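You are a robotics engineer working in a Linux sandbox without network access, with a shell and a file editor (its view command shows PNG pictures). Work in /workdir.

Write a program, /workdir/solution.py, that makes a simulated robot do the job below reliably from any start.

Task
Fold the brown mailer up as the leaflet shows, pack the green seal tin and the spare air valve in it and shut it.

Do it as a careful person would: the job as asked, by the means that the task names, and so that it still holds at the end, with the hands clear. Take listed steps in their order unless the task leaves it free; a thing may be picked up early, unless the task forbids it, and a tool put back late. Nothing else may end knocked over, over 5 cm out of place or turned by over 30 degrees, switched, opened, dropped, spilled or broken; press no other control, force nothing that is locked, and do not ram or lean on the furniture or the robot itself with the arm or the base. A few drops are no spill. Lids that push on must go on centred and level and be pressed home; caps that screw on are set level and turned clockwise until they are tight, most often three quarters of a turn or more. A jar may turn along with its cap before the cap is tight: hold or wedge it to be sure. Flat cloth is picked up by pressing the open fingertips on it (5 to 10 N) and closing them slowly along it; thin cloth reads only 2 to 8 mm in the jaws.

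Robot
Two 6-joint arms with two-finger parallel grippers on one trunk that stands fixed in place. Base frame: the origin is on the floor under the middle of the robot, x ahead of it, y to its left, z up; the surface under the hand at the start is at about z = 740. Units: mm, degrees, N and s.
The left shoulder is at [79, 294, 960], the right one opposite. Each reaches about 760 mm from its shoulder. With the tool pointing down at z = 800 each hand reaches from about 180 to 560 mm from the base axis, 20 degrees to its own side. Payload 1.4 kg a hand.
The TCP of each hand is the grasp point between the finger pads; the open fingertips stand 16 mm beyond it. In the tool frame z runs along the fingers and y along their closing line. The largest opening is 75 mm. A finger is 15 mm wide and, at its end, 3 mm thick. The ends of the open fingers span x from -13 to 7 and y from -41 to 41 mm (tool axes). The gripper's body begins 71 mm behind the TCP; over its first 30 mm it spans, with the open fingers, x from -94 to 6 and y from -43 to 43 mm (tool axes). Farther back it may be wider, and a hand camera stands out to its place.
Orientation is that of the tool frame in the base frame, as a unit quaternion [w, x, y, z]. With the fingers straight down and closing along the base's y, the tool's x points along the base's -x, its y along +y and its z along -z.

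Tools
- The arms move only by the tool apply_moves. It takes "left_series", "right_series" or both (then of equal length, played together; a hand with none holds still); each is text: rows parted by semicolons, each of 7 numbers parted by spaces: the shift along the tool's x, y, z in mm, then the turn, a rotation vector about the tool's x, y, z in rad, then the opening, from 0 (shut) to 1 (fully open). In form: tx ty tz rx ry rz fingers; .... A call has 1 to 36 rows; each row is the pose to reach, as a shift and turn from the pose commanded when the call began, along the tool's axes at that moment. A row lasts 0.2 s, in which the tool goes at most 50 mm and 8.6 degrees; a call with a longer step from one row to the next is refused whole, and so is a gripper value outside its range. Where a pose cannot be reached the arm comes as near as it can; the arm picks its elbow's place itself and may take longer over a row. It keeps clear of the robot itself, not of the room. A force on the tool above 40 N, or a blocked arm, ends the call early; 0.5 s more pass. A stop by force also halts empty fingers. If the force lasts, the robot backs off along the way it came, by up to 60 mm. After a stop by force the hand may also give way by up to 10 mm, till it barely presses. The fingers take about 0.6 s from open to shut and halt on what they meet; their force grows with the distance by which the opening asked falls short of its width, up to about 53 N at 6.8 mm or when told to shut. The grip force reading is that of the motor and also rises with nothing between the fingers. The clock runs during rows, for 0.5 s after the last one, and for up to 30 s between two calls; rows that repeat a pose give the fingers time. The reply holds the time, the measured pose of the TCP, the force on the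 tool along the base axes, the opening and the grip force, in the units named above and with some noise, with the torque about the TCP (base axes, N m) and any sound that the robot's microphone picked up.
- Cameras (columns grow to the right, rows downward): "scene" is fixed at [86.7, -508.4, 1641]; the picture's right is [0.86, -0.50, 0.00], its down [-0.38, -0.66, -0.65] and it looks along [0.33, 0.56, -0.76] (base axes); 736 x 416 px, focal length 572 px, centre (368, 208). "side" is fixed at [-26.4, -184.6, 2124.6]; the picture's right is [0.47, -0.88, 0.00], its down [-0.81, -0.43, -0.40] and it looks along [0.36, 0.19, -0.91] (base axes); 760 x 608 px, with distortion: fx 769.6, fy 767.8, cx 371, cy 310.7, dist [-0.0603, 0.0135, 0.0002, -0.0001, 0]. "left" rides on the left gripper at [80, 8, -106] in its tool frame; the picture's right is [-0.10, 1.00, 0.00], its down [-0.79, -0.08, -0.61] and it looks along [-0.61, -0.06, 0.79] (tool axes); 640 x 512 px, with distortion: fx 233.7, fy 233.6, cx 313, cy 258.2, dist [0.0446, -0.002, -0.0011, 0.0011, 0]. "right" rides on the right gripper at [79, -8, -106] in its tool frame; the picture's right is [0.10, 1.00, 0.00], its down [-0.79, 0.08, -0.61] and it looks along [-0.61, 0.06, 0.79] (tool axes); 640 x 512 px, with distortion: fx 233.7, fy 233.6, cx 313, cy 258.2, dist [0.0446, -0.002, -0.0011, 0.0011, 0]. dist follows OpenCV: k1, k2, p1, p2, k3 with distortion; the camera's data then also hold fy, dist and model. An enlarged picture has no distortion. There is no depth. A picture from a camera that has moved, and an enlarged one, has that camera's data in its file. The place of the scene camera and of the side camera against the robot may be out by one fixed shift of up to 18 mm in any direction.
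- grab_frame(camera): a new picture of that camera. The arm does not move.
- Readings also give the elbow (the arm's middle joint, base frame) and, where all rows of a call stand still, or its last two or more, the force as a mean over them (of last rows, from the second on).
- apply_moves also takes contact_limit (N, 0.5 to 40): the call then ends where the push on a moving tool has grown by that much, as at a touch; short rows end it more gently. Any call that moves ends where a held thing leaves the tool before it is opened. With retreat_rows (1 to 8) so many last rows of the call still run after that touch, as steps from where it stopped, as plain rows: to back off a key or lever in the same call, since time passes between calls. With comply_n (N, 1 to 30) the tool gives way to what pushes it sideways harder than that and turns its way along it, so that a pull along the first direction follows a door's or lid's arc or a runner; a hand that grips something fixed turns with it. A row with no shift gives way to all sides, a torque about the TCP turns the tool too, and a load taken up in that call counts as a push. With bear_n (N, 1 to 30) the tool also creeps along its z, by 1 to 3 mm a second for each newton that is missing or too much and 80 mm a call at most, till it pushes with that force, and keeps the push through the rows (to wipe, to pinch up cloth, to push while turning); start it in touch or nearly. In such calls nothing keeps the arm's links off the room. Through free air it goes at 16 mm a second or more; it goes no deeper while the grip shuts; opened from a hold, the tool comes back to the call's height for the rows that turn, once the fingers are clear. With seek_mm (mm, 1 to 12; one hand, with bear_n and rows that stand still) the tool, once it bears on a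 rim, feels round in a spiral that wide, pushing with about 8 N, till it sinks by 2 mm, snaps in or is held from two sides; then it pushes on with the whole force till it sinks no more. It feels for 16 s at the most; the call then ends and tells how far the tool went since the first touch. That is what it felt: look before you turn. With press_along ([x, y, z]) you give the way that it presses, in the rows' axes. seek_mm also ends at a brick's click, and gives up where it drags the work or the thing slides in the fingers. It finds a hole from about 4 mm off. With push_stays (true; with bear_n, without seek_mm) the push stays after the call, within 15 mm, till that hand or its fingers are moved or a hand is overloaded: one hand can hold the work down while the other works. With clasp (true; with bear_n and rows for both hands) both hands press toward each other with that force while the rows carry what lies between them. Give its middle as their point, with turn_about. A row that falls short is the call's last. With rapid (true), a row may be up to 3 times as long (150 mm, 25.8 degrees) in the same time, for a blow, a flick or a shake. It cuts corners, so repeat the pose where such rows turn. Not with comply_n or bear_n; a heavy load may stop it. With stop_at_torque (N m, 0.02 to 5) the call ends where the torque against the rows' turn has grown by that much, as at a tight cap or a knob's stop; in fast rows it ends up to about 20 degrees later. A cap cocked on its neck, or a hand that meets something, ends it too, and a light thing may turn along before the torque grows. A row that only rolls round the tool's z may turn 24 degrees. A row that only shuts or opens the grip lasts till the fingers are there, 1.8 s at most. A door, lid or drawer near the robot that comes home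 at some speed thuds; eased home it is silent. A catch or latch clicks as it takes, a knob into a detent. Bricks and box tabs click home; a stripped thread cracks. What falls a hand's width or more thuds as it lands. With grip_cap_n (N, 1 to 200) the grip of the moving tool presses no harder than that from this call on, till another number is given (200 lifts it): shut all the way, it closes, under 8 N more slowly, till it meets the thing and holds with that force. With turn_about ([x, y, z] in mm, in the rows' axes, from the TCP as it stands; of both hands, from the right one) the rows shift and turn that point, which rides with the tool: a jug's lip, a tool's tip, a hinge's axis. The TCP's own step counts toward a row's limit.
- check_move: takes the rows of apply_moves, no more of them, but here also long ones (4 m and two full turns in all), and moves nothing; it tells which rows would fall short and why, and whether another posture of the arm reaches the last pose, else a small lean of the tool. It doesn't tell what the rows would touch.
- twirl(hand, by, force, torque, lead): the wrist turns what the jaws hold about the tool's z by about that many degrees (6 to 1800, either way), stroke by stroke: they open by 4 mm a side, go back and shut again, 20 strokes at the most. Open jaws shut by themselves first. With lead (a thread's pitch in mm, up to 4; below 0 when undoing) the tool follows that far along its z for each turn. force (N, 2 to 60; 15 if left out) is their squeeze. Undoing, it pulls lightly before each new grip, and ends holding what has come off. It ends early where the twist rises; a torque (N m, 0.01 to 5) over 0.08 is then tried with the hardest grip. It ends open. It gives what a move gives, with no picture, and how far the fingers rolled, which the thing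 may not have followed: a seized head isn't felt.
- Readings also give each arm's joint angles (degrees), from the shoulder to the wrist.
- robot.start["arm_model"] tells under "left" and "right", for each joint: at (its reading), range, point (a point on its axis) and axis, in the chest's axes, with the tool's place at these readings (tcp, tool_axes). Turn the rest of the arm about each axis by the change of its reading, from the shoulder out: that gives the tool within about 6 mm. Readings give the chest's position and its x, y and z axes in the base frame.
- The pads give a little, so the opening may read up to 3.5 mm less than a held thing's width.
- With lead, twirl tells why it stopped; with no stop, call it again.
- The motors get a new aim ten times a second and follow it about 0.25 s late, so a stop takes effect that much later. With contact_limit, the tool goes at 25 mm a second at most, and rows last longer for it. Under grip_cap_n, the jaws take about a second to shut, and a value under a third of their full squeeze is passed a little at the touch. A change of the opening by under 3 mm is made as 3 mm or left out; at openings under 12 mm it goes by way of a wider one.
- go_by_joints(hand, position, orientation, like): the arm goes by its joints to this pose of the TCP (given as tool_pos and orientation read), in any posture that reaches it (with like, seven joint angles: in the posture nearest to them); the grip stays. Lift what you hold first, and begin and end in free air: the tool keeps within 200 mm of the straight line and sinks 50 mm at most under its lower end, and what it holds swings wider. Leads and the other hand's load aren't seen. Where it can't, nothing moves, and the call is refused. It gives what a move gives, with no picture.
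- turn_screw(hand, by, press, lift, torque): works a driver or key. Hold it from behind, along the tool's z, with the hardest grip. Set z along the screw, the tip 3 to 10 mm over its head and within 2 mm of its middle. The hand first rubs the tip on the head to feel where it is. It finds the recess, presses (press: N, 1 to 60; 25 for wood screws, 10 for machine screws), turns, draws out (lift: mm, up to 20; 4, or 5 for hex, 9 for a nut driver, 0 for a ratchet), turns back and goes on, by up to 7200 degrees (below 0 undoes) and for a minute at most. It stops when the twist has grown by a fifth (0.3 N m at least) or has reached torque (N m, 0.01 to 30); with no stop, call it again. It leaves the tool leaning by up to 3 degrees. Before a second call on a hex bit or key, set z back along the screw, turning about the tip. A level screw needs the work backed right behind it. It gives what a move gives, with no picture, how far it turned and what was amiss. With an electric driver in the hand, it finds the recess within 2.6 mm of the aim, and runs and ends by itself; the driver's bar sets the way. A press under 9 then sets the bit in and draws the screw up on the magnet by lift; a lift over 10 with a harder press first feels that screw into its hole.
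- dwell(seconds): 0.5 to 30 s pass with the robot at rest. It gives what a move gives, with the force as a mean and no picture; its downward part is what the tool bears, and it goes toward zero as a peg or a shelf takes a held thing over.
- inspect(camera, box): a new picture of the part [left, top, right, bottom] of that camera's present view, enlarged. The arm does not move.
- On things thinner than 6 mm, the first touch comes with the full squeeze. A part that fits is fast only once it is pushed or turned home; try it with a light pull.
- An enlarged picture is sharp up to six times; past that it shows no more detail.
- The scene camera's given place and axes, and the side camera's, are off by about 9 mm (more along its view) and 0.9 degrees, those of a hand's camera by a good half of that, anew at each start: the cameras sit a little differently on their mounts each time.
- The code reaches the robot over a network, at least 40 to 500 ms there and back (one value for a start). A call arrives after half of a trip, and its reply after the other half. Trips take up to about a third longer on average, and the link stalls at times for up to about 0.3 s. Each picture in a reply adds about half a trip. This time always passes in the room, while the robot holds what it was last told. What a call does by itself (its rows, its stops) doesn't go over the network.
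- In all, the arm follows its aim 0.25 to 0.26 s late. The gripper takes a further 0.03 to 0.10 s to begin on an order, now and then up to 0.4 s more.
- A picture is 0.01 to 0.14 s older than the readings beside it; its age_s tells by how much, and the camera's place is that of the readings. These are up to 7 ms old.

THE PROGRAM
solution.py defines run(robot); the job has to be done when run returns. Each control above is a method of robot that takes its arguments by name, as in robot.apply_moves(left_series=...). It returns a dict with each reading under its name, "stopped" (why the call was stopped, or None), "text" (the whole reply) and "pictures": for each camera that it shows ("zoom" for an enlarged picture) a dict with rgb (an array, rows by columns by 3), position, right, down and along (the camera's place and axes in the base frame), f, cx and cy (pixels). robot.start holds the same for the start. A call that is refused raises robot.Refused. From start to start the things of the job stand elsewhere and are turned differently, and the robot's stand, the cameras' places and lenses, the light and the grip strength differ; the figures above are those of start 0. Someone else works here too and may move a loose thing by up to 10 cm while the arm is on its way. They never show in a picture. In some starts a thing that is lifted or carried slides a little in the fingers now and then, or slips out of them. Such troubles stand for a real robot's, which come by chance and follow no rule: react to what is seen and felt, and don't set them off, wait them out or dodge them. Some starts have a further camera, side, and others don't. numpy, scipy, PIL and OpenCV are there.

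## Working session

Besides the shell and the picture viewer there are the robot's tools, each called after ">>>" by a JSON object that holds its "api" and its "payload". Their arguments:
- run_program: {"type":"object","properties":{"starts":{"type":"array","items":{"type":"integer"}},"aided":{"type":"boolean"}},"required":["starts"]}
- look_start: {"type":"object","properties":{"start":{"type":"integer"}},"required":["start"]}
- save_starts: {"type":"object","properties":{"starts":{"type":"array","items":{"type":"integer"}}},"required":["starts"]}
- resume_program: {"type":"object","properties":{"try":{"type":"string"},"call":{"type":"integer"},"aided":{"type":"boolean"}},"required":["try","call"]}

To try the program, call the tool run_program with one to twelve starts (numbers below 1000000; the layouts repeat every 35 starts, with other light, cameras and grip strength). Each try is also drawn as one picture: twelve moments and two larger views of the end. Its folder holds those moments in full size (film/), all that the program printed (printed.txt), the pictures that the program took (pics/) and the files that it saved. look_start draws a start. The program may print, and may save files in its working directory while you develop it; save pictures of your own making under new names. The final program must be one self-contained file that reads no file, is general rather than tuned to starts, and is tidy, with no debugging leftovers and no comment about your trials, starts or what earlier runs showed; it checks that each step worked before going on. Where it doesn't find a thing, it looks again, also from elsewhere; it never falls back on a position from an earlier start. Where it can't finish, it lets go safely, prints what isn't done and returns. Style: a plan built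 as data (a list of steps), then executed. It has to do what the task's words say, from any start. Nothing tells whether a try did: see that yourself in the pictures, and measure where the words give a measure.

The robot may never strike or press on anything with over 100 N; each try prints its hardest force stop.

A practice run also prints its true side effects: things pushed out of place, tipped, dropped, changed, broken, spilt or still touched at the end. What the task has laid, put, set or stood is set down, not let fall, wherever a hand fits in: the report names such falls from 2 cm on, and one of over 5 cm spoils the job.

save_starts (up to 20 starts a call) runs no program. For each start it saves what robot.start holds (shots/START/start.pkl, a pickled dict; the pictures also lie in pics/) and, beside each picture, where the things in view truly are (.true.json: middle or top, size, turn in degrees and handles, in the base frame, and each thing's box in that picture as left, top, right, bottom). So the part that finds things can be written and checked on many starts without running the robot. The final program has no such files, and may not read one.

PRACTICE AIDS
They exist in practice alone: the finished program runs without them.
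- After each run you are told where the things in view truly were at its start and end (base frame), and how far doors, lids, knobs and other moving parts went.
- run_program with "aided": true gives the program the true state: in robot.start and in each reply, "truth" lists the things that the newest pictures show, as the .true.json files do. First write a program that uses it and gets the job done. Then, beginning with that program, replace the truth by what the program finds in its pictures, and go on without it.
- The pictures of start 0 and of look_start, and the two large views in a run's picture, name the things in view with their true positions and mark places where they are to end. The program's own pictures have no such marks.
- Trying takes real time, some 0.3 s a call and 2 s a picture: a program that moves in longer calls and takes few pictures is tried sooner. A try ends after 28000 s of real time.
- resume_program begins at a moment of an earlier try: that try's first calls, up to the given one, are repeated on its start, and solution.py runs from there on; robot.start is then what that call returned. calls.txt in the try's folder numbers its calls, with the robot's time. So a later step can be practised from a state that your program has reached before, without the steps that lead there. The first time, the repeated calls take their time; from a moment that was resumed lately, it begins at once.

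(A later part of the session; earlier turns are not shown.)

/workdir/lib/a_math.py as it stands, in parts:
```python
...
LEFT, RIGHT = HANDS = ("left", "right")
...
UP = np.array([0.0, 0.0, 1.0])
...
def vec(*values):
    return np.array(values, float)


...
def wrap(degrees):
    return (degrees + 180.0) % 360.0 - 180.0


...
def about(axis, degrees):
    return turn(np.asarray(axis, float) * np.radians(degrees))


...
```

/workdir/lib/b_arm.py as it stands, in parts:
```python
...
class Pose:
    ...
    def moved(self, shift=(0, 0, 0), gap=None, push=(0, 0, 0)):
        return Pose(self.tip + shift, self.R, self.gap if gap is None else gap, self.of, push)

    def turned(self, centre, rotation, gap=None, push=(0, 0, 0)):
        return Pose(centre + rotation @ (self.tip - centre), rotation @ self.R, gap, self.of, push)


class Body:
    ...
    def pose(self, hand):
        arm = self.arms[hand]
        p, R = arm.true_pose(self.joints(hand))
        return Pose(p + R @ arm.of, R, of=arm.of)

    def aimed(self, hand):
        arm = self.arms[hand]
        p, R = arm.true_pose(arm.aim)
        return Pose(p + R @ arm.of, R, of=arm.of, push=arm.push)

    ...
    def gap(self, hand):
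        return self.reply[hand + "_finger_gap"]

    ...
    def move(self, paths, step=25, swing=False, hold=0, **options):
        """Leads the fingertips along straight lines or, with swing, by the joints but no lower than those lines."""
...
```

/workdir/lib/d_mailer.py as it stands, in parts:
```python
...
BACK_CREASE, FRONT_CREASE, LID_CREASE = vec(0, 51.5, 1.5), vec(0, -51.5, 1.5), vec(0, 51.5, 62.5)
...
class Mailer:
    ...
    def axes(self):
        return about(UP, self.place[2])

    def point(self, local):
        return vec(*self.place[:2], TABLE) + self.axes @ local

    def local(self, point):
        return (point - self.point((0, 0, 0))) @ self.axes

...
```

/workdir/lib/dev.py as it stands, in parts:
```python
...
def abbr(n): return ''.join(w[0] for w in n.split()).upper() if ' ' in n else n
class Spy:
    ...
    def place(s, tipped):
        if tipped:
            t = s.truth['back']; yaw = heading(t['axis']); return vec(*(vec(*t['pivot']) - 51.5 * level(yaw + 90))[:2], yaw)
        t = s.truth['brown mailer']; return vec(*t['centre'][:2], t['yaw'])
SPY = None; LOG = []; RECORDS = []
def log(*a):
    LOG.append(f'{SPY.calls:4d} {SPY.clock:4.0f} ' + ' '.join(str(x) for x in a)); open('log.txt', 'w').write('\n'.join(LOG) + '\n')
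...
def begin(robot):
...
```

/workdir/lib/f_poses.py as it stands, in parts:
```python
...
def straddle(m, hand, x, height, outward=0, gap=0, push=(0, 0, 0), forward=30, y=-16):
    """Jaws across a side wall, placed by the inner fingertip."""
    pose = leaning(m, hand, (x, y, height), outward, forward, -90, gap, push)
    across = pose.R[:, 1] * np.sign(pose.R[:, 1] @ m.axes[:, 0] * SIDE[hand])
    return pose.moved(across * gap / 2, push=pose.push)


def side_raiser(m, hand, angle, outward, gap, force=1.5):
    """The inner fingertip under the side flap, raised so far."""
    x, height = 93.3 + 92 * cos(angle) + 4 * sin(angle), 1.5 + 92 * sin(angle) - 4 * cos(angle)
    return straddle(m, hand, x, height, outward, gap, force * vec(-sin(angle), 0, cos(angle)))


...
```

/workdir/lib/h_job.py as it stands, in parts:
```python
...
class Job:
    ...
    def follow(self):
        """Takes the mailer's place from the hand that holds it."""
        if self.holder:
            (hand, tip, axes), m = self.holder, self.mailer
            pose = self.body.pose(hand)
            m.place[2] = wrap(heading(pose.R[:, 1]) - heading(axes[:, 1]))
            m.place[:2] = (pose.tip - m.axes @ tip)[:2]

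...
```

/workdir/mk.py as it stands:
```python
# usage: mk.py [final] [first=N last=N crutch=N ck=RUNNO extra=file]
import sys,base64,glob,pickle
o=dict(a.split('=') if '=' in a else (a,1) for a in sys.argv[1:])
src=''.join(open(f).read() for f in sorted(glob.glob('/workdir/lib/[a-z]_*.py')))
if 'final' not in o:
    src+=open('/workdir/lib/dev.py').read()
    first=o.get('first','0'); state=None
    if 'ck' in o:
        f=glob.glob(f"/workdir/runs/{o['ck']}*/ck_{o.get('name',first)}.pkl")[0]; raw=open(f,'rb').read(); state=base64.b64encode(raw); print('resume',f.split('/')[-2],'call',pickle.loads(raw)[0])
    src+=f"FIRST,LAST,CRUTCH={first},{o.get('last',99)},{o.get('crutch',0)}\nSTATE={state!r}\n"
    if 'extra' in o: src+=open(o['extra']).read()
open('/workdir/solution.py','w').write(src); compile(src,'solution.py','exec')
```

```bash
cd /workdir && cut -c1-230 runs/075_start17/log.txt
```

```text
   0    0 == 0 find the blank and calibrate
  45   84  miss [1.  1.2 0.8 1.6 0.9 1.4 0.9 0.9 1.1 1.6 0.6 1.3 1.1 1.4 2.  0.8 1.7 1.9] room 249.0 [579. 256. 740.] 0.0 [[410, -45, 183], [415, -140, -90], [416, 9, -92], [420, -90, -87], [415, -5, -89], [437, -17, -109]] blank 
  45   84 == 1 make room: the valve
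  47   88  find valve [382.0, -257.0] err [ 0.1 -5.7] 2
  49   90  find valve [382.0, -257.0] err [ 0.  -5.6] 2
  67  118  find valve [378.0, -429.0] err [ 3.8 -4.8] 2
  68  122 == 2 make room: the tin
  70  124  find tin [373.0, 213.0] err [-5.  -0.6] 
  72  126  find tin [373.0, 213.0] err [-3.8 -0.4] 
  91  152  find tin [393.0, 300.0] err [-7.3  2.1] 
  92  155 == 3 turn the blank
  96  155  loc find_blank:994 [ 478   32 -171] err [-2.1  0.4  0.4]   mis 0.01 0.2s 
 104  173  loc find_blank:994 [ 404  -46 -174] err [-0.4 -0.4  0.5]   mis 0.00 0.2s 
 104  173 == 4 raise the back wall
 107  177  loc raise_back:1345 [ 405  -46 -174] err [-2.3 -1.8  0.8] back=-0(-0)  mis 0.01 0.3s 
 112  186  loc raise_back:1350 [ 405  -46 -174] err [-3.6 -2.2  0.8] back=-0(-2)  mis 0.00 0.3s 
 119  199  loc raise_back:1350 [ 405  -46 -174] err [-3.7 -1.9  0.9] back=0(-2)  mis 0.00 0.3s 
 126  211  loc raise_back:1350 [ 405  -46 -174] err [-3.6 -2.2  0.7] back=0(-2)  mis 0.00 0.3s 
 133  224  loc raise_back:1350 [ 405  -45 -174] err [-3.7 -2.9  0.8] back=0(-2)  mis 0.00 0.3s 
 140  236  loc raise_back:1350 [ 405  -45 -174] err [-3.6 -2.7  0.7] back=0(-2)  mis 0.00 0.3s 
 147  248  loc raise_back:1350 [ 405  -45 -174] err [-3.8 -2.6  0.7] back=0(-2)  mis 0.00 0.3s 
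 154  261  loc raise_back:1350 [ 405  -45 -174] err [-3.3 -3.   0.8] back=8(-2)  mis 0.00 0.3s 
 159  269  loc scoop_front_edge:1391 [ 404  -46 -174] err [-5.8 -2.9  1.6] front=5 back=32(+0)  mis 0.00 0.3s 
 167  296  loc raise_back:1369 [ 403  -46 -174] err [-2.4 -0.5  0.7] back=80(-1)  mis 0.01 0.3s 
 167  296 == 5 raise the front wall
 169  296  loc raise_front:1400 [ 403  -46 -174] err [-2.4 -0.2  0.6] back=80(-1)  mis 0.01 0.3s 
 182  326  loc raise_front:1417 [ 406  -46 -174] err [-3.1 -1.   0.7] front=90 back=60(-0)  mis 0.01 0.3s 
 185  332  loc carry:1074 [ 409 -139  -91] err [-0.3 -1.5  0.6] front=92 back=61  mis 0.01 0.2s 
 185  332 == 6 fold the left ears in
 197  372  loc fold_ears:1452 [ 406 -138  -89] err [-0.1 -0.6  0.3] front=92 back=66(-1) LFE=81(+17) LBE=78(-25)  mis 0.01 0.3s BAD
 197  372 == 7 fold the right ears in
 203  379  loc hold_front:1093 [ 405 -141  -90] err [ 0.1 -0.4  1.1] LFE=81 LBE=78  mis 0.01 0.4s 
 213  391  loc hold_front:1103 [ 405 -140  -89] err [ 0.6 -0.8  1. ] front=90 back=67 LFE=81 LBE=78  mis 0.00 0.3s 
 216  395  loc carry:1074 [413  13 -92] err [-1.6 -0.6  0.4] front=92 back=67 LFE=81 LBE=78  mis 0.01 0.3s 
 228  434  loc fold_ears:1452 [414  12 -92] err [-2.5 -0.2  0.5] RFE=77(-15) RBE=75(-11) front=92 back=66(-0) LFE=81 LBE=78  mis 0.01 0.4s BAD
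 228  434 == 8 raise and lock the right side
 231  444    STOP raise_side:1463 stopped in row 6 (left hand): the force on the tool passed its limit at 45 N (the readings are from after the 
 231  444 PRINT raise and lock the right side: stopped in row 6 (left hand): the force on the tool passed its limit at 45 N (the readings are from after the stop); the commanded pose is now the measured one
 238  454  loc hold_front:1093 [400  50 -89] err [-2.3  0.5  0.6] RFE=77 RBE=75 front=78(+9) LFE=81 LBE=78  mis 0.03 0.4s BAD
 248  466  loc hold_front:1103 [402  52 -89] err [-2.1  0.   0.8] RFE=77 RBE=75 front=90 back=68 LFE=81 LBE=78  mis 0.00 0.3s 
 256  483  loc raise_side:1469 [398  53 -88] err [-3.4 -0.4 -0. ] RFE=89 RBE=88 front=92 RI=35(-18) RT=66(+16) RO=87 back=68 LFE=81 LBE=78  mis 0.00 0.3s BAD
 262  490  loc lock_first_side:1500 [397  57 -89] err [-3.9 -0.6  1. ] RFE=88 RBE=86 front=83 RI=34 RT=72 RO=83 back=68(-0) LFE=81  mis 0.01 0.3s 
 274  510  loc lock_first_side:1508 [394  56 -86] err [-4.2 -1.7  0.3] RFE=88 RBE=88 front=83 RI=35 RT=70 RO=85 back=71(+0) LFE=81 LBE=86  mis 0.01 0.3s 
 281  524    STOP roll_side:1491 stopped in row 2 (right hand): the held thing left the tool; the commanded pose is now the measured one
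 292  544 PRINT raise and lock the right side: the side wall's tab has not clicked
 300  558  loc hold_front:1093 [387  51 -92] err [-2.4 -1.   0.1] RFE=80(+9) RBE=75(+14) RI=73(-37) RT=40(+28) RO=52(+27) LFE=81 LBE=78  mis 0.01 0.3s 
 310  570  loc hold_front:1103 [393  52 -91] err [-3.9 -0.2  0.8] RFE=85 RBE=75(+14) front=89 RI=73(-40) RT=40(+25) RO=48(+29) back=74 LFE=81 LBE=78  mis 0.01 0.3s 
 313  580    STOP raise_side:1463 stopped in row 6 (left hand): the force on the tool passed its limit at 40 N (the readings are from after the 
 313  580 PRINT raise and lock the right side: stopped in row 6 (left hand): the force on the tool passed its limit at 40 N (the readings are from after the stop); the commanded pose is now the measured one
 317  586 PRINT NOT DONE 8 raise and lock the right side
```

```bash
cd /workdir && sed -n 1455,1470p solution.py; ls runs/075_start17 | head -40; sed -n 225,236p runs/075_start17/calls.txt | cut -c1-400; ls -t x | head -30
```

```text
    def raise_side(self, hand, tilt):
        """Lifts the box off the table to get under the side flap, raises it and lays the inner wall level."""
        m, other = self.mailer, OTHER[hand]
        self.follow()
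        held = self.body.aimed(other)
        self.move({hand: straddle(m, hand, 250, 70, 52), other: held.moved(45 * UP)}, step=30, swing=True)
        self.move({hand: [straddle(m, hand, 240, 14, 52), straddle(m, hand, 183, 13, 52)]}, step=12)
        leaned = held.turned(m.point(FRONT_CREASE), about(m.axes[:, 0], tilt), push=held.push)
        self.move({hand: side_raiser(m, hand, 15, 52, 0, 1), other: leaned}, step=8)
        self.move({hand: [side_raiser(m, hand, *row) for row in ((30, 52, 0), (50, 52, 10), (70, 50, 25), (88, 48, 40))]}, step=10)
        self.move({other: held}, step=3)
        self.follow()
        self.move({hand: [side_roller(m, hand, *row) for row in ((20, 46, 40), (45, 42, 42), (70, 32, 44), (95, 24, 44))]}, step=7)
        m.angles.update({hand + " outer": 88, hand + " top": 82, hand + " inner": 12, hand + " front ear": 89, hand + " back ear": 89})
        self.locate(hand + " inner")
        require(m.angles[hand + " outer"] > 70, "the side wall is not up")
calls.txt
ck_0.pkl
ck_1.pkl
ck_2.pkl
ck_3.pkl
ck_4.pkl
ck_5.pkl
ck_6.pkl
ck_7.pkl
ck_8.pkl
film
film.png
locates.pkl
log.txt
pics
printed.txt
solution.py
225 431.8 s apply_moves
226 434.4 s apply_moves
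227 434.7 s grab_frame
228 435.2 s grab_frame
229 439.0 s apply_moves
230 441.8 s apply_moves
231 444.1 s apply_moves
232 445.5 s apply_moves
233 447.5 s apply_moves
234 448.9 s apply_moves
235 450.8 s apply_moves
236 454.4 s apply_moves
a1.py
```

View /workdir/runs/075_start17/film.png

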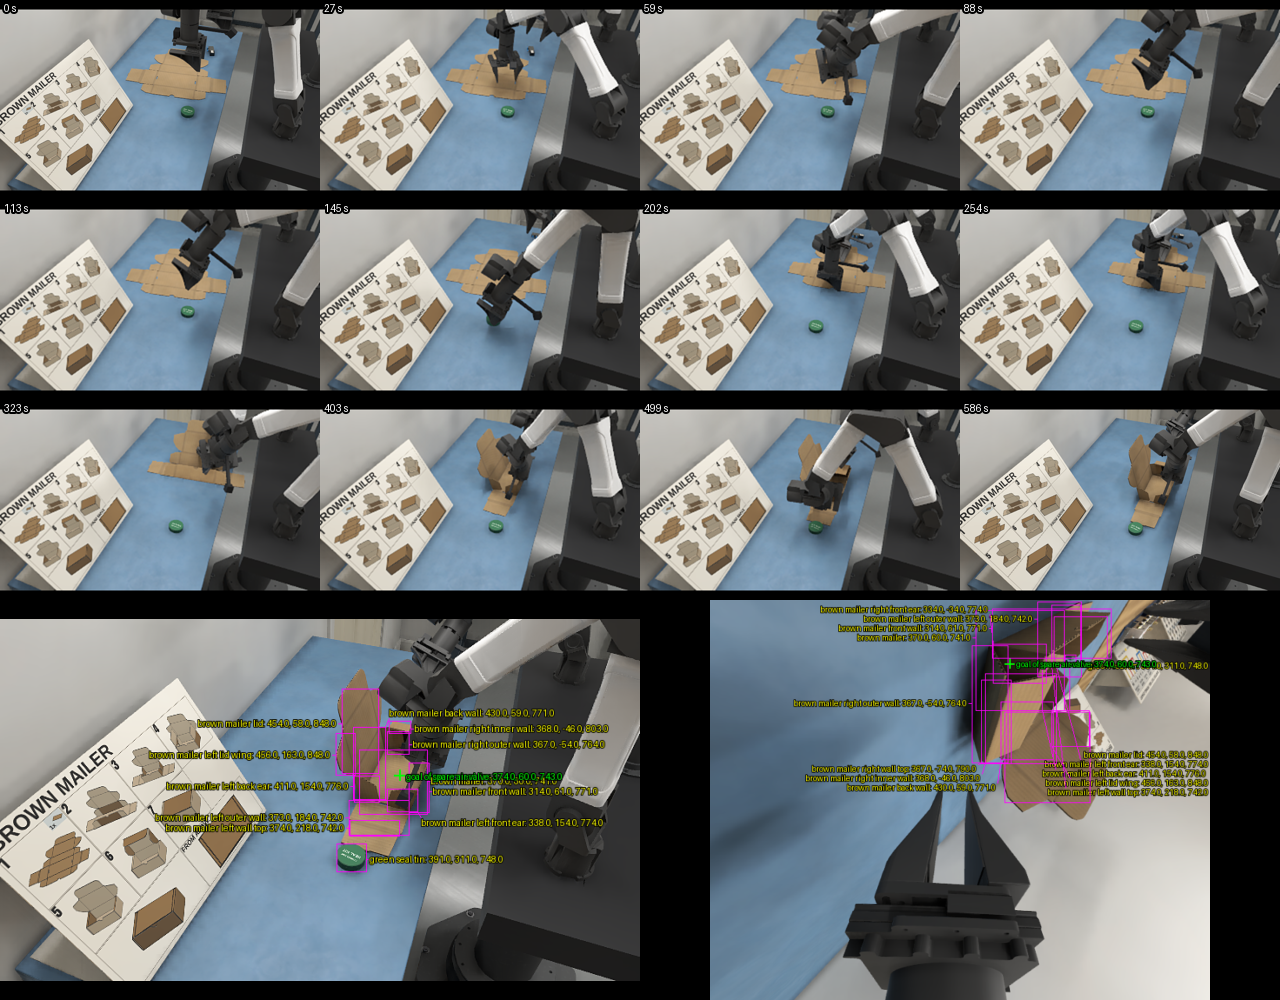

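```bash
cd /workdir && ls old src; ls runs | tr '\n' ' '; grep -l "roll" old/* src/* 2>/dev/null
```

```text
old:
e_eyes_old.py
lib
src

src:
base0.py
common.py
e1.py
e2.py
e3.py
e4.py
e5.py
e6.py
kin.py
x1.py
x10.py
x11.py
x12.py
x13.py
x14.py
x15.py
x16.py
x17.py
x18.py
x19.py
x2.py
x20.py
x21.py
x22.py
x23.py
x24.py
x25.py
x26.py
x27.py
x28.py
x3.py
x4.py
x5.py
x6.py
x7.py
x8.py
x9.py
003_start1 004_start21 005_start23 006_start1 007_start2 008_start2 009_start2 010_start2 011_start2 012_start2 013_start2 014_start2 015_start2 016_start2 017_start1 018_start16 018_start2 019_start1 019_start16 020_start1 020_start16 020_start2 021_start2 021_start5 022_start5 023_start5 024_start3 024_start5 025_start5 026_start3 026_start5 027_start2 027_start3 027_start5 028_start5 029_start5 030_start5 031_start5 032_start17 033_start17 034_start17 035_start5 036_start5 037_start5 038_start5 039_start5 040_start17 041_start17 042_start17 043_start17 044_start17 045_start17 046_start17 047_start17 048_start17 049_start17 050_start17 051_start17 052_start17 053_start17 054_start17 055_start17 056_start17 057_start17 058_start17 059_start17 060_start17 061_start17 062_start17 063_start17 064_start17 065_start17 066_start17 067_start17 068_start17 069_start17 070_start17 071_start17 072_start11 072_start18 072_start2 072_start23 072_start4 072_start8 073_start2 074_start2 075_start10 075_start17 075_start2 075_start4 src/common.py
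src/kin.py
src/x15.py
src/x21.py
src/x22.py
src/x24.py
src/x25.py
```

```bash
cd /workdir && for s in 2 4; do echo "--- $s"; cut -c1-210 runs/075_start$s/log.txt | grep -v "raise_back:1350" | sed -n '/== 3/,$p'; done
```

```text
--- 2
  73  121 == 3 turn the blank
  77  121  loc find_blank:994 [374   7 -99] err [-4.6  2.4  0.5]   mis 0.01 0.2s 
  85  137  loc find_blank:994 [ 371 -106 -101] err [-3.1  2.7  0.6]   mis 0.01 0.2s 
  93  154  loc find_blank:994 [ 417 -123 -139] err [-1.9  2.5  1. ]   mis 0.01 0.2s 
 101  169  loc find_blank:994 [ 427 -101 -159] err [-3.2  2.1  1.2]   mis 0.01 0.2s 
 109  184  loc find_blank:994 [ 417  -53 -169] err [-4.5  2.6  1.2]   mis 0.01 0.2s 
 117  197  loc find_blank:994 [ 415  -47 -176] err [-4.4  2.7  1.3]   mis 0.01 0.2s 
 117  197 == 4 raise the back wall
 119  197  loc raise_back:1345 [ 415  -47 -175] err [-4.3  1.8  0.8] back=-0(-0)  mis 0.01 0.3s 
 143  238  loc scoop_front_edge:1391 [ 412  -51 -174] err [-5.3 -0.4  0.5] front=6 back=28(-0)  mis 0.00 0.3s 
 151  264  loc raise_back:1369 [ 430  -57 -175] err [-4.5  2.8  0.9] back=76(-0)  mis 0.01 0.3s 
 151  264 == 5 raise the front wall
 153  264  loc raise_front:1400 [ 430  -57 -175] err [-4.9  3.   1. ] back=76(-0)  mis 0.01 0.3s 
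 166  293  loc raise_front:1417 [ 433  -56 -176] err [-6.8  3.4  1.3] front=90 back=59(-0)  mis 0.01 0.3s 
 169  298  loc carry:1074 [ 396 -224  -89] err [-1.5  1.2  0.4] front=93 back=60  mis 0.00 0.2s 
 169  298 == 6 fold the left ears in
 181  336  loc fold_ears:1452 [ 395 -223  -89] err [-1.5  1.9  1.1] LFE=70(+10) front=93 LBE=77(+15) back=67(-1)  mis 0.00 0.3s BAD
 181  336 == 7 fold the right ears in
 187  343  loc hold_front:1093 [ 388 -223  -89] err [-1.7  1.6  1.1] LFE=70 LBE=77  mis 0.01 0.3s 
 197  353  loc hold_front:1103 [ 389 -223  -89] err [-3.8  1.7  1. ] LFE=70 front=90 LBE=77 back=67  mis 0.00 0.2s 
 200  359  loc carry:1074 [392  21 -91] err [-5.2  3.4  0.7] LFE=70 front=92 LBE=77 back=67  mis 0.00 0.3s 
 212  397  loc fold_ears:1452 [393  21 -91] err [-5.6  2.5  1.1] LFE=70 front=92 RFE=80(+0) LBE=77 back=67(-0) RBE=76(-12)  mis 0.00 0.4s BAD
 212  397 == 8 raise and lock the right side
 215  406    STOP raise_side:1463 stopped in row 6 (left hand): the force on the tool passed its limit at 44 N (the readings are from after the 
 215  406 PRINT raise and lock the right side: stopped in row 6 (left hand): the force on the tool passed its limit at 44 N (the readings are from after the stop); the commanded pose is now the measured one
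 222  415  loc hold_front:1093 [390  55 -89] err [-5.2  3.9  0.6] LFE=70 front=78(+38) RFE=80 LBE=77 RBE=76  mis 0.03 0.3s BAD
 232  426  loc hold_front:1103 [400  55 -89] err [-6.6  3.   0.7] LFE=70 front=90 RFE=80 LBE=77 back=68 RBE=76  mis 0.00 0.3s 
 235  435    STOP raise_side:1463 stopped in row 6 (left hand): the force on the tool passed its limit at 44 N (the readings are from after the 
 235  435 PRINT raise and lock the right side: stopped in row 6 (left hand): the force on the tool passed its limit at 44 N (the readings are from after the stop); the commanded pose is now the measured one
 242  444  loc hold_front:1093 [378  93 -86] err [24.2 20.9  2. ] LFE=70 front=78(-15) RFE=80 LBE=77 RBE=76 tilt 27 mis 0.19 0.4s BAD
 246  451 PRINT raise and lock the right side: the front wall is not in the jaws
 250  457 PRINT NOT DONE 8 raise and lock the right side
--- 4
  71  139 == 3 turn the blank
  75  139  loc find_blank:994 [ 363   24 -116] err [-1.7 -1.6 -0.5]   mis 0.01 0.2s 
  83  156  loc find_blank:994 [ 362  -59 -117] err [-2.1 -1.8 -0.3]   mis 0.01 0.2s 
  91  175  loc find_blank:994 [ 426  -71 -148] err [-2.2 -3.3 -0. ]   mis 0.01 0.2s 
  99  192  loc find_blank:994 [ 433  -46 -158] err [-2.7 -2.6 -0.6]   mis 0.01 0.2s 
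 107  209  loc find_blank:994 [ 432  -49 -164] err [-2.9 -2.8 -0.8]   mis 0.01 0.2s 
 115  224  loc find_blank:994 [ 415  -40 -169] err [-4.  -3.5 -0.5]   mis 0.01 0.2s 
 123  240  loc find_blank:994 [ 415  -46 -177] err [-3.5 -3.  -0.5]   mis 0.01 0.2s 
 123  240 == 4 raise the back wall
 125  240  loc raise_back:1345 [ 415  -46 -177] err [-4.  -4.1 -0.3] back=-0(-0)  mis 0.01 0.3s 
 149  290  loc scoop_front_edge:1391 [ 413  -48 -176] err [-6.3 -5.2 -0. ] front=6 back=29(-0)  mis 0.02 0.3s BAD
 157  317  loc raise_back:1369 [ 413  -49 -176] err [-3.7 -3.3 -0.5] back=78(-1)  mis 0.01 0.3s 
 157  317 == 5 raise the front wall
 159  317  loc raise_front:1400 [ 413  -49 -176] err [-3.4 -3.3 -0.5] back=78(-1)  mis 0.01 0.3s 
 172  350  loc raise_front:1417 [ 418  -50 -176] err [-4.7 -2.7 -1.2] front=90 back=59(-0)  mis 0.01 0.3s 
 175  357  loc carry:1074 [ 408 -147  -90] err [-4.  -3.5 -0.2] front=93 back=60  mis 0.00 0.2s 
 175  357 == 6 fold the left ears in
 187  398  loc fold_ears:1452 [ 407 -147  -89] err [-4.2 -2.1 -0.4] LFE=105(-29) front=93 back=67(-1) LBE=76(+14)  mis 0.00 0.4s BAD
 187  398 == 7 fold the right ears in
 193  407  loc hold_front:1093 [ 407 -150  -90] err [-4.2 -3.3  0.1] LFE=80(+24) LBE=76  mis 0.00 0.3s 
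 203  420  loc hold_front:1103 [ 407 -149  -89] err [-5.3 -3.3 -0.4] LFE=80(+22) front=90 back=67 LBE=76  mis 0.00 0.2s 
 206  426  loc carry:1074 [389  44 -86] err [-2.6 -1.7 -0.7] LFE=80(+22) front=92 back=68 LBE=76  mis 0.00 0.2s 
 218  466  loc fold_ears:1452 [390  44 -86] err [-3.3 -2.  -0.5] RBE=74(-10) RFE=78(-12) LFE=80(+21) front=92 back=68(+0) LBE=76  mis 0.00 0.4s BAD
 218  466 == 8 raise and lock the right side
 226  484  loc raise_side:1469 [397  46 -85] err [-4.6 -1.7 -0.1] RO=90 RT=47(+31) RBE=91 RI=53(-42) RFE=90 LFE=80 front=92 back=68 LBE=76  mis 0.00 0.3s BAD
 232  493  loc lock_first_side:1500 [395  47 -84] err [-3.  -2.1 -0.8] RO=88 RT=51 RBE=89 RI=53 RFE=89 LFE=80 front=83 back=68(+0)  mis 0.01 0.3s 
 246  517  loc lock_first_side:1508 [396  46 -85] err [-3.9 -2.7 -0.4] RO=88 RT=54 RBE=89 RI=52 RFE=89 LFE=82 front=84 LBE=78  mis 0.01 0.3s 
 263  552 PRINT raise and lock the right side: the side wall's tab has not clicked
 271  567  loc hold_front:1093 [398  35 -86] err [-2.5 -3.2 -1.1] RO=90 RT=72(-13) RBE=90 RI=107(-54) RFE=90 LFE=64(+13) LBE=61(+14)  mis 0.01 0.3s 
 281  580  loc hold_front:1103 [397  36 -85] err [-4.  -1.9 -0.7] RO=90 RT=72(-10) RBE=90 RI=107(-53) RFE=90 LFE=64(+13) front=91 back=81 LBE=61(+14)  mis 0.00 0.3s 
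 289  598  loc raise_side:1469 [395  36 -85] err [-3.9 -1.3 -0.2] RO=90 RT=72 RBE=90 RI=107(-76) RFE=90 LFE=64(+13) front=91 back=81 LBE=61(+14)  mis 0.00 0.3s BAD
 295  607  loc lock_first_side:1500 [388  35 -82] err [-3.7 -1.4 -0.4] RO=90 RT=72 RBE=90 RI=107 RFE=90 LFE=64 front=91 back=81(+0)  mis 0.01 0.3s 
 309  631  loc lock_first_side:1508 [406  33 -82] err [-3.3 -2.8 -0.3] RO=90 RT=72 RBE=90 RI=107 RFE=90 LFE=70 front=91 LBE=65  mis 0.00 0.3s 
 326  665 PRINT raise and lock the right side: the side wall's tab has not clicked
 334  680  loc hold_front:1093 [405  34 -83] err [-2.2 -2.1 -0.7] RO=90 RT=74 RI=105 RFE=90 LFE=66 front=91(+14) LBE=65  mis 0.01 0.4s BAD
 344  694  loc hold_front:1103 [422  35 -80] err [-8.   2.1  0.2] RO=90 RT=74 RI=105 RFE=90 LFE=60 front=88 back=82 LBE=65  mis 0.01 0.3s BAD
 347  704    STOP raise_side:1463 stopped in row 7 (left hand): the force on the tool passed its limit at 57 N (the readings are from after the 
 347  704 PRINT raise and lock the right side: stopped in row 7 (left hand): the force on the tool passed its limit at 57 N (the readings are from after the stop); the commanded pose is now the measured one
 351  711 PRINT NOT DONE 8 raise and lock the right side
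```

```bash
cd /workdir && for f in src/x19.py src/x20.py; do echo "#### $f"; cat $f; done | cut -c1-220; for r in 050 052 054 056 058 060 062; do echo $r $(head -c 300 runs/${r}_start17/printed.txt | head -2 | tr '\n' ' ' | cut -c1-150) $(tail -1 runs/${r}_start17/calls.txt); done
```

```text
#### src/x19.py
def run(robot):
    j=Job(robot); b,m,spy=j.body,j.m,j.spy
    if DRY:
        m.angles.update(back=60,front=88); b.jump('right',j.grip(1,x=42,b=24,r=35))
    j.attach(1); j.carry(1,(440,-70,-90),30); true_place(spy,j.eyes,m); j.attach(1)
    j.ears(-1); j.carry(1,(440,-35,-90),20)
    j.leave(1,80); true_place(spy,j.eyes,m); j.take(-1,80); true_place(spy,j.eyes,m,'right'); j.attach(-1)
    j.ears(1); m.angles['back']=68; j.ck('ears'); j.raise_side(1); j.ck('flat')
    j.leave(-1,88); true_place(spy,j.eyes,m); j.st('free',-1,*N); w=spy.now('back') or 68; e=78
    b.move({'left':j.eargrip(-1,w,e,40,out=80)},step=35,swing=True); b.move({'left':j.eargrip(-1,w,e,40)},step=12); b.settle('left'); j.st('around',-1,*N)
    b.move({'left':j.eargrip(-1,w,e,0)},hold=3); j.ck('ear')
    b.move({'left':[j.eargrip(-1,w,e,f=5),j.eargrip(-1,92,88,f=8)]},step=3); m.angles['back']=90; j.st('erect',1,*N)
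    j.finish_side(1); j.ck('locked')
#### src/x20.py
def run(robot):
    j=Job(robot); b,m,spy=j.body,j.m,j.spy; s=1; h='right'; I=lambda *a,**k: j.I(s,*a,**k)
    def go(tag,p,**k):
        b.move({h:p},**k); j.st(tag,s,*N)
    go('a',[I(72,14,0,36,ly=20,Y=-8)],step=5)
    go('push',[I(80,14,0,36,(3,0,0),ly=20,Y=-8),I(86,14,0,36,(7,0,0),ly=20,Y=-8)],step=3)
    go('shut',[I(86,14,0,0,ly=20,Y=-8)],step=3,hold=3)
    go('lean-',[I(86,14,-6,0,ly=20,Y=-8)],step=3,hold=3)
    go('down',[I(86,12,-6,0,(0,0,-15),ly=20,Y=-8)],step=3,hold=3)
    go('open',[I(68,20,0,44,ly=20,Y=-8)],step=5,hold=3)
    go('up',[I(68,100,0,44,ly=20,Y=-8)],step=10)
    p=b.aimed('left'); b.move({'left':p.moved(gap=30)},hold=2); j.st('free',s,*N)
    b.move({'left':p.moved((0,0,80),gap=30)},step=10); j.st('free',s,*N); true_place(spy,j.eyes,m); j.ck('one')
050 over [ 21.6 111.6 58.9] [-5. 6. 13.] 0.0 back=137 [492.0, -55.0, 777.0] -171. standing [ 25.2 -249.9 153. ] [ 6. -0. 0.] 0.0 back=77 [495.0, -11. 173 301.6 s grab_frame
052 134 [ 22.3 111.5 59.5] [-5. 7. 10.] 0.0 back=136 lid=1 [492.0, -55.0, 777.0] -171. out [ 25.2 106.6 51.2] [-1. 2. 2.] 0.0 back=81 lid=1 [505.0, - 93 156.1 s grab_frame
054 over [ 24.8 105.7 31.5] [-4. 10. 28.] 0.0 back=138 lid=1 front=1 [497.0, -71.0, 776.0] -171. [ 14.3 105.8 2.1] 177 306.0 s grab_frame
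056 place [435. -69. -89.] was [432.5 -70.8 -89.8] fe [-67.3 -24.7 34.7] [3. 1. 2.] 0.0 LFE=140 front=91 [435.0, -69.0, 742.0] -89. 188 324.5 s grab_frame
058 a [86.8 -5.1 14.8] [-5. -2. 3.] 35.8 RO=88 RT=65 RI=91 back=91 RFE=89 front=83 [443.0, -39.0, 742.0] -87. push [109.7 -10.1 11.3] [ 6. 4. -2.] 35.8 207 343.2 s grab_frame
060 a [87.2 -5.1 14.8] [-5. -2. 3.] 35.8 RO=88 RT=66 RI=91 back=91 RFE=89 front=83 [443.0, -39.0, 742.0] -87. push [111.4 -10.5 10.7] [ 6. 7. -3.] 36.0 216 352.1 s grab_frame
062 75 [-96.8 2.9 60.9] [-4. 3. 10.] 75.0 LO=-0 LT=1 back=64 LBE=79 LFE=71 front=83 [436.0, -36.0, 741.0] -90. 60 [-96.9 -3.1 58.4] [-0. 2. 14.] 59 200 334.5 s grab_frame
```

```bash
cd /workdir && grep -n "def raise_side" -A26 runs/062_start17/solution.py | cut -c1-250; grep -n "def finish_side" -A22 runs/065_start17/solution.py | cut -c1-250; grep -n "def I(" -A6 runs/065_start17/solution.py | cut -c1-250;  for i in 21 22 23 24; do echo "#### x$i"; cat src/x$i.py | cut -c1-250; done
```

```text
713:    def raise_side(j,s,tilt=80):
714-        b,h,o,m=j.body,HAND[s],HAND[-s],j.m; j.follow(); held=b.aimed(o)
715-        I=lambda *a,**k: j.I(s,*a,**k); roll=lambda *a: j.roll(s,*a)
716-        up=lambda a,l,g,f=1.5,r=92: I(93.3+r*cos(a)+4*sin(a),1.5+r*sin(a)-4*cos(a),l,g,push=(-f*sin(a),0,f*cos(a)))
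717-        def tilted(e):
718-            c=m.point(0,-51.5,1.5); T=about(m.axes[:,0],90-e); return Pose(c+T@(held.tip-c),T@held.R,push=held.push)
719-        b.move({h:I(250,70,52),o:held.moved((0,0,45))},step=30,swing=True)
720-        b.move({h:[I(240,14,52),I(183,13,52)]},step=12)
721-        b.move({h:up(15,52,0,1),o:tilted(tilt)},step=8); j.st('down',s,*N)
722-        b.move({h:[up(30,52,0),up(50,52,10),up(70,50,25),up(88,48,40)]},step=10); m.angles[h+' outer']=90; j.st('raised',s,*N); b.move({o:held},step=3); j.follow()
723-        b.move({h:[roll(20,46,40),roll(45,42,42),roll(70,32,44),roll(95,24,44)]},step=7); m.angles[h+' top']=90; j.st('flat',s,*N); j.follow()
724-    def eargrip(j,s,w,e,gap=None,out=0,f=0,d=25,hh=32):
725-        T=about((1,0,0),w-90)@about(UP,90-e); c=vec(90,51.5,1.5); along=vec(0,sin(48),-cos(48))
726-        return j.pose(s,c+T@(vec(0,-d,hh)-out*along),T@along,T@vec(0,-1,0),gap,push=(0,0,-f))
727-    def finish_side(j,s):
728-        b,h,m=j.body,HAND[s],j.m; I=lambda *a,**k: j.I(s,*a,**k); roll=lambda *a: j.roll(s,*a)
729-        def go(p,**k):
730-            for _ in range(3):
731-                ok=b.move({h:p},**k); t=[l for l in b.reply.get('text','').split('\n') if 'sound' in l.lower() or 'click' in l or 'heard' in l]
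732-                if t: print('   ',t)
733-                if ok: break
734-        go([roll(112,20,42),roll(135,14,35,2)],step=5); j.st(135,s,*N)
735-        go([roll(160,6,22,1)],step=4); j.st(160,s,*N)
736-        go([I(88,30,0,0,(0,0,-2))],step=4,hold=3); m.angles.update({h+' inner':90}); j.st('shut',s,*N)
737-        go([I(72,30,0,36)],hold=2); j.st('open',s,*N)
738-N=('outer','top','inner','back','back ear','front ear','front')
739-def rails(j,s,y,z,gap,f=0,x=97,l=56):
727:    def finish_side(j,s):
728-        b,h,m=j.body,HAND[s],j.m; I=lambda *a,**k: j.I(s,*a,**k); roll=lambda *a: j.roll(s,*a)
729-        def go(p,**k):
730-            for _ in range(3):
731-                ok=b.move({h:p},**k); t=[l for l in b.reply.get('text','').split('\n') if 'sound' in l.lower() or 'click' in l or 'heard' in l]
732-                if t: print('   ',t)
733-                if ok: break
734-        go([roll(112,20,42),roll(135,14,35,2)],step=5); j.st(135,s,*N)
735-        go([roll(160,6,22,1)],step=4); j.st(160,s,*N)
736-        go([I(88,30,0,0,(0,0,-2))],step=4,hold=3); m.angles.update({h+' inner':90}); j.st('shut',s,*N)
737-        go([I(72,30,0,36)],hold=2); j.st('open',s,*N)
738-N=('outer','top','inner','back','back ear','front ear','front')
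739-def J(j,s,x,z,gap,push=(0,0,0),y=-26,l=8):
740-    p=j.pose(s,(x,y,z),(sin(l),sin(3),-cos(l)),(1,0,0),gap,push=push); k=np.sign(p.R[:,1]@j.m.axes[:,1])
741-    return Pose(p.tip+p.R@vec(-8,-k*gap/2,0),p.R,gap,TIP,p.push)
742-def run(robot):
743-    j=Job(robot); b,m,spy=j.body,j.m,j.spy; s=1; h='right'
744-    if DRY: m.angles.update({'back':92,'front':83,'right outer':85,'right top':60,'right inner':72}); b.jump(h,j.I(s,88,90,0,0,ly=20,Y=-8))
745-    else: b.reply=robot.start; b.resync(h); b.arms[h].opening=0; spy.calls=224
746-    def go(tag,p,**k):
747-        for _ in range(2):
748-            if b.move({h:p},**k): break
749-        j.st(tag,s,*N)
707:    def I(j,s,x,z,l,g=0,push=(0,0,0),ly=30,Y=-16):
708-        p=j.lean(s,(x,Y,z),l,ly,-90,g,push=push); y=p.R[:,1]*np.sign(p.R[:,1]@j.m.axes[:,0]*s)
709-        return Pose(p.tip+y*g/2,p.R,p.gap,TIP,p.push)
710-    def roll(j,s,a,l,g,f=3,r=33):
711-        c=vec(np.interp(a,[0,180],[93.3,86.6]),np.interp(a,[0,90,180],[63,66,63])); n=vec(cos(a),sin(a)); p=c+r*vec(-sin(a),cos(a))+2.5*n
712-        return j.I(s,*p,l,g,(-f*n[0],0,-f*n[1]))
713-    def raise_side(j,s,tilt=80):
#### x21
def rails(j,s,y,z,gap,f=0,x=97,l=56):
    m=j.m; k=vec(s,1,1); R=m.axes@frame(k*vec(-sin(l),0,-cos(l)),(0,0,1))
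    return Pose(m.point(s*x,y,z),R,gap,vec(-23,0,-5),(0,0,-f))
def run(robot):
    j=Job(robot); b,m,spy=j.body,j.m,j.spy; s=1; h='right'; I=lambda *a,**k: j.I(s,*a,**k); roll=lambda *a: j.roll(s,*a)
    for y,z,g,f in ((0,62,75,6),(-2,60,60,10),(1,57,45,12),(4,53,28,15)):
        b.move({'left':rails(j,-1,y,z,g,f)},step=2,hold=1); j.st(g,-1,*N)
    def go(tag,p,**k):
        b.move({h:p},**k); j.st(tag,s,*N)
    go(135,[roll(112,20,42),roll(135,14,35,2)],step=5)
    go(160,[roll(160,6,22,1)],step=4)
    go('a',[I(76,16,0,24,ly=20,Y=-8)],step=5); j.ck('a')
    for g in (19,15,11.5): go(g,[I(96-g,14,0,g,ly=20,Y=-8)],step=3,hold=3)
    go('open',[I(68,20,0,44,ly=20,Y=-8)],step=5,hold=3)
#### x22
def run(robot):
    j=Job(robot); b,m,spy=j.body,j.m,j.spy; s=1; h='right'; I=lambda *a,**k: j.I(s,*a,**k); roll=lambda *a: j.roll(s,*a)
    def go(tag,p,**k):
        for _ in range(2):
            if b.move({h:p},**k): break
        j.st(tag,s,*N); print('      grip',b.reply['right_grip_force'])
    true_place(spy,j.eyes,m); P=lambda z,f=0,g=0: I(90,z,0,g,(0,0,-f),ly=20,Y=-4)
    go('up',[I(80,28,0,22,ly=20,Y=-4)],step=3)
    go('shut',[P(28)],step=3,hold=3); j.ck('shut')
    go('cap',[P(28)],step=3,hold=3,grip_cap_n=12)
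    for z,f in ((26,10),(24,18),(20,24),(16,28)): go(f,[P(z,f)],step=2,hold=1)
    go('open',[I(72,22,0,36,ly=20,Y=-8)],step=5,hold=3,grip_cap_n=200)
#### x23
def J(j,s,x,z,gap,push=(0,0,0),y=-26,l=8):
    p=j.pose(s,(x,y,z),(sin(l),sin(3),-cos(l)),(1,0,0),gap,push=push); k=np.sign(p.R[:,1]@j.m.axes[:,1])
    return Pose(p.tip+p.R@vec(-8,-k*gap/2,0),p.R,gap,TIP,p.push)
def run(robot):
    j=Job(robot); b,m,spy=j.body,j.m,j.spy; s=1; h='right'
    if DRY: m.angles.update({'back':92,'front':83,'right outer':85,'right top':60,'right inner':72}); b.jump(h,j.I(s,88,90,0,0,ly=20,Y=-8))
    else: b.reply=robot.start; b.resync(h); b.arms[h].opening=0; spy.calls=224
    def go(tag,p,**k):
        for _ in range(2):
            if b.move({h:p},**k): break
        j.st(tag,s,*N)
    true_place(spy,j.eyes,m)
    b.move({h:J(j,s,55,95,42)},step=20,swing=True); b.move({h:J(j,s,55,60,42)},step=10); b.settle(h); j.ck('J')
    go('arc',[J(j,s,55,40,42),J(j,s,64,28,42,(1,0,-1)),J(j,s,76,21,42,(2,0,0))],step=4)
    go('front',[J(j,s,76,21,23,(2,1,0))],step=3,hold=2)
    go('push',[J(j,s,85,20,23,(5,1,0))],step=3,hold=2); spy.inspect(camera='left',box=[215,90,335,186])
    go('push',[J(j,s,85,20,23,(8,1,0))],step=3,hold=2)
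    go('drag',[J(j,s,85,16,23,(8,1,-6))],step=3,hold=2); spy.inspect(camera='left',box=[215,90,335,186])
    go('off',[J(j,s,70,20,40)],step=4,hold=2); spy.inspect(camera='left',box=[215,90,335,186])
#### x24
def run(robot):
    j=Job(robot); b,m,spy=j.body,j.m,j.spy; s=1; h='right'; I=lambda *a,**k: j.I(s,*a,**k)
    P=lambda s,z,f=0,g=0: j.I(s,90-g/2,z,0,g,(0,0,-f),ly=20,Y=-4)
    if DRY: m.angles.update({'back':90,'front':88,'right outer':90,'right top':90,'right inner':90,'left front ear':80,'left back ear':80}); b.jump(h,P(1,28)); b.jump('left',rails(j,-1,4,53,28))
    else:
        b.move({h:P(1,28)},step=3,hold=3,grip_cap_n=12); b.move({h:[P(1,26,10),P(1,24,18)]},step=2,hold=1); j.st('click',1,*N)
    b.move({h:P(1,28,0,30)},step=5,hold=2,grip_cap_n=200); H=lambda g,f=0: j.I(1,90-g/2,36,0,g,(0,0,-f),ly=32,Y=-16); b.move({h:H(30)},step=5); b.settle(h); b.move({h:H(0)},hold=3,grip_cap_n=25); b.move({h:H(0,6)},step=5)
    b.move({'left':[rails(j,-1,4,53,28,0),rails(j,-1,-4,66,28,x=112),rails(j,-1,-20,100,28,x=160)]},step=10); true_place(spy,j.eyes,m); attach2(j,1); j.st('off',-1,*N); j.st('off',1,*N)
    b.move({'left':j.pose(-1,(200,-60,130),(-.3,0,-1),(1,-1,0),0)},step=30,swing=True)
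    carry2(j,(440,-125,-90)); true_place(spy,j.eyes,m); attach2(j,1); j.ck('one')
    s=-1; h,o='left','right'; held=b.aimed(o); roll=lambda *a: j.roll(s,*a)
    up=lambda a,l,g,f=1.5,r=92: I(93.3+r*cos(a)+4*sin(a),1.5+r*sin(a)-4*cos(a),l,g,push=(-f*sin(a),0,f*cos(a)))
    b.move({h:I(250,70,52),o:held.moved((0,0,45))},step=30,swing=True)
    b.move({h:[I(240,14,52),I(183,13,52)]},step=12); j.st('under',s,*N)
    b.move({h:up(15,52,0,1),o:held},step=8); j.st('down',s,*N)
    for p in (up(30,52,0),up(50,52,10),up(70,50,25),up(88,48,40)):
        b.move({h:p},step=10); j.st('up',s,*N)
```

```bash
cd /workdir && cat >> lib/dev.py <<'E'
def st(tag, *names, pic=None):
    b, m = JOB.body, JOB.mailer
    if pic: SPY.grab_frame(camera=pic)
    F = lambda h: (vec(*b.reply[h + '_wrist_force']) @ m.axes).round().astype(int)
    log(f'   {tag}:', *[f"{h[0]} {m.local(b.pose(h).tip).round().astype(int)} F{F(h)} g{b.gap(h):.0f}" for h in HANDS], *[f"{abbr(n)}={SPY.truth[n]['now']:.0f}" for n in names if n in SPY.truth],
        *([m.local(vec(*SPY.truth['brown mailer']['centre'])).round(), f"{wrap(SPY.truth['brown mailer']['yaw'] - m.place[2]):.0f} tilt {SPY.truth['brown mailer']['tilt']}"] if pic else []))
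SIDEN = lambda h: (h + ' outer', h + ' top', h + ' inner', h + ' front ear', h + ' back ear', 'front', 'back')
E
cat > x/b1.py <<'E'
def run(robot):
    j=begin(robot); self=j; m=j.mailer; hand,other=RIGHT,LEFT; N=SIDEN(hand)
    j.follow(); held=j.body.aimed(other); st('start',*N,pic='right'); log(m.local(held.tip),held.push,j.body.arms[LEFT].trim)
    self.move({hand: straddle(m, hand, 250, 70, 52), other: held.moved(45 * UP)}, step=30, swing=True); st('up',*N,pic='right')
    self.move({hand: [straddle(m, hand, 240, 14, 52), straddle(m, hand, 183, 13, 52)]}, step=12); st('under',*N,pic='right')
    leaned = held.turned(m.point(FRONT_CREASE), about(m.axes[:, 0], 10), push=held.push)
    for z in (30,20,10,4):
        self.move({hand: side_raiser(m, hand, 15, 52, 0, 1), other: leaned.moved(z*UP)}, step=8); st(z,*N,pic='right')
    SPY.grab_frame(camera='scene')
E
python3 mk.py ck=075_start17 first=8 extra=x/b1.py
```

```text
resume 075_start17 call 228
```

>>> {"api": "resume_program", "payload": {"try": "075_start17", "call": 228, "aided": true}}

```text
start 17: the program ran to its end; ended at 450 s after 14 calls; force stops 0; side effects: parcel front is still touched; parcel right inner is still touched; picture: runs/076_start17/film.png
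truly, at the start (base frame, mm): brown mailer middle [478.0, 32.0, 741.0], turned -171.0 degrees; green seal tin middle [373.0, 213.0, 748.0], turned -3.0 degrees; brown mailer inside top [479.0, 28.0, 743.0], turned -171.0 degrees; spare air valve middle [382.0, -257.0, 749.0], turned 108.0 degrees; brown mailer right front ear middle [355.0, 95.0, 741.0], turned to -0.0 degrees (shut 90.0, open 0.0); brown mailer right lid wing middle [400.0, -144.0, 741.0], turned to 0.0 degrees (shut 90.0, open 0.0); brown mailer right back ear middle [379.0, -64.0, 741.0], turned to 0.0 degrees (shut 90.0, open 0.0); brown mailer front wall middle [466.0, 113.0, 741.0], turned to 0.0 degrees (shut 90.0, open 0.0); brown mailer right inner wall middle [290.0, 3.0, 741.0], turned to -0.0 degrees (shut 90.0, open 0.0); brown mailer right wall top middle [322.0, 8.0, 741.0], turned to -0.0 degrees (shut 90.0, open 0.0); brown mailer right outer wall middle [356.0, 13.0, 741.0], turned to -0.0 degrees (shut 90.0, open 0.0); brown mailer lid middle [503.0, -128.0, 741.0], turned to -0.0 degrees (shut 90.0, open 0.0); brown mailer back wall middle [491.0, -49.0, 741.0], turned to -0.0 degrees (shut 90.0, open 0.0); brown mailer tuck flap middle [515.0, -204.0, 741.0], turned to -0.0 degrees (shut 90.0, open 0.0); brown mailer left front ear middle [577.0, 129.0, 741.0], turned to -0.0 degrees (shut 90.0, open 0.0); brown mailer left outer wall middle [601.0, 51.0, 741.0], turned to -0.0 degrees (shut 90.0, open 0.0)
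truly, at the end (base frame, mm): brown mailer middle [422.0, 16.0, 743.0], turned -92.0 degrees; green seal tin middle [393.0, 300.0, 748.0], turned -5.0 degrees; brown mailer inside top [426.0, 16.0, 744.0], turned -92.0 degrees; spare air valve middle [378.0, -429.0, 749.0], turned 178.0 degrees; brown mailer front wall middle [366.0, 17.0, 773.0], turned to 80.9 degrees (shut 90.0, open 0.0); brown mailer right inner wall middle [417.0, -169.0, 771.0], turned to 9.6 degrees (shut 90.0, open 0.0); brown mailer right wall top middle [418.0, -141.0, 755.0], turned to 10.3 degrees (shut 90.0, open 0.0); brown mailer left front ear middle [390.0, 110.0, 776.0], turned to 81.2 degrees (shut 90.0, open 0.0); brown mailer right outer wall middle [419.0, -108.0, 748.0], turned to 12.1 degrees (shut 90.0, open 0.0); brown mailer right front ear middle [385.0, -79.0, 774.0], turned to 76.8 degrees (shut 90.0, open 0.0); brown mailer left outer wall middle [425.0, 140.0, 745.0], turned to 0.2 degrees (shut 90.0, open 0.0); brown mailer left back ear middle [467.0, 109.0, 780.0], turned to 77.9 degrees (shut 90.0, open 0.0); brown mailer back wall middle [485.0, 14.0, 771.0], turned to 66.7 degrees (shut 90.0, open 0.0); brown mailer right back ear middle [462.0, -82.0, 777.0], turned to 74.9 degrees (shut 90.0, open 0.0); brown mailer left wall top middle [426.0, 174.0, 745.0], turned to -0.0 degrees (shut 90.0, open 0.0); brown mailer lid middle [518.0, 12.0, 844.0], turned to -0.9 degrees (shut 90.0, open 0.0)
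truly, parts that move: brown mailer right front ear turns from 90 (shut) to 0 (open) degrees: -0 at the start, -3.8 to 133.3 on the way, 76.8 at the end; brown mailer right lid wing turns from 90 (shut) to 0 (open) degrees: 0 at the start, 0 to 0.1 on the way, 0.1 at the end; brown mailer right back ear turns from 90 (shut) to 0 (open) degrees: 0 at the start, -0.1 to 131.9 on the way, 74.9 at the end; brown mailer front wall turns from 90 (shut) to 0 (open) degrees: 0 at the start, -2.9 to 137.5 on the way, 80.9 at the end; brown mailer right inner wall turns from 90 (shut) to 0 (open) degrees: -0 at the start, -0.1 to 10.8 on the way, 9.6 at the end; brown mailer right wall top turns from 90 (shut) to 0 (open) degrees: -0 at the start, -0.1 to 11.5 on the way, 10.3 at the end; brown mailer right outer wall turns from 90 (shut) to 0 (open) degrees: -0 at the start, -1.8 to 12.1 on the way, 12.1 at the end; brown mailer lid turns from 90 (shut) to 0 (open) degrees: -0 at the start, -1 to 0.8 on the way, -0.9 at the end
```

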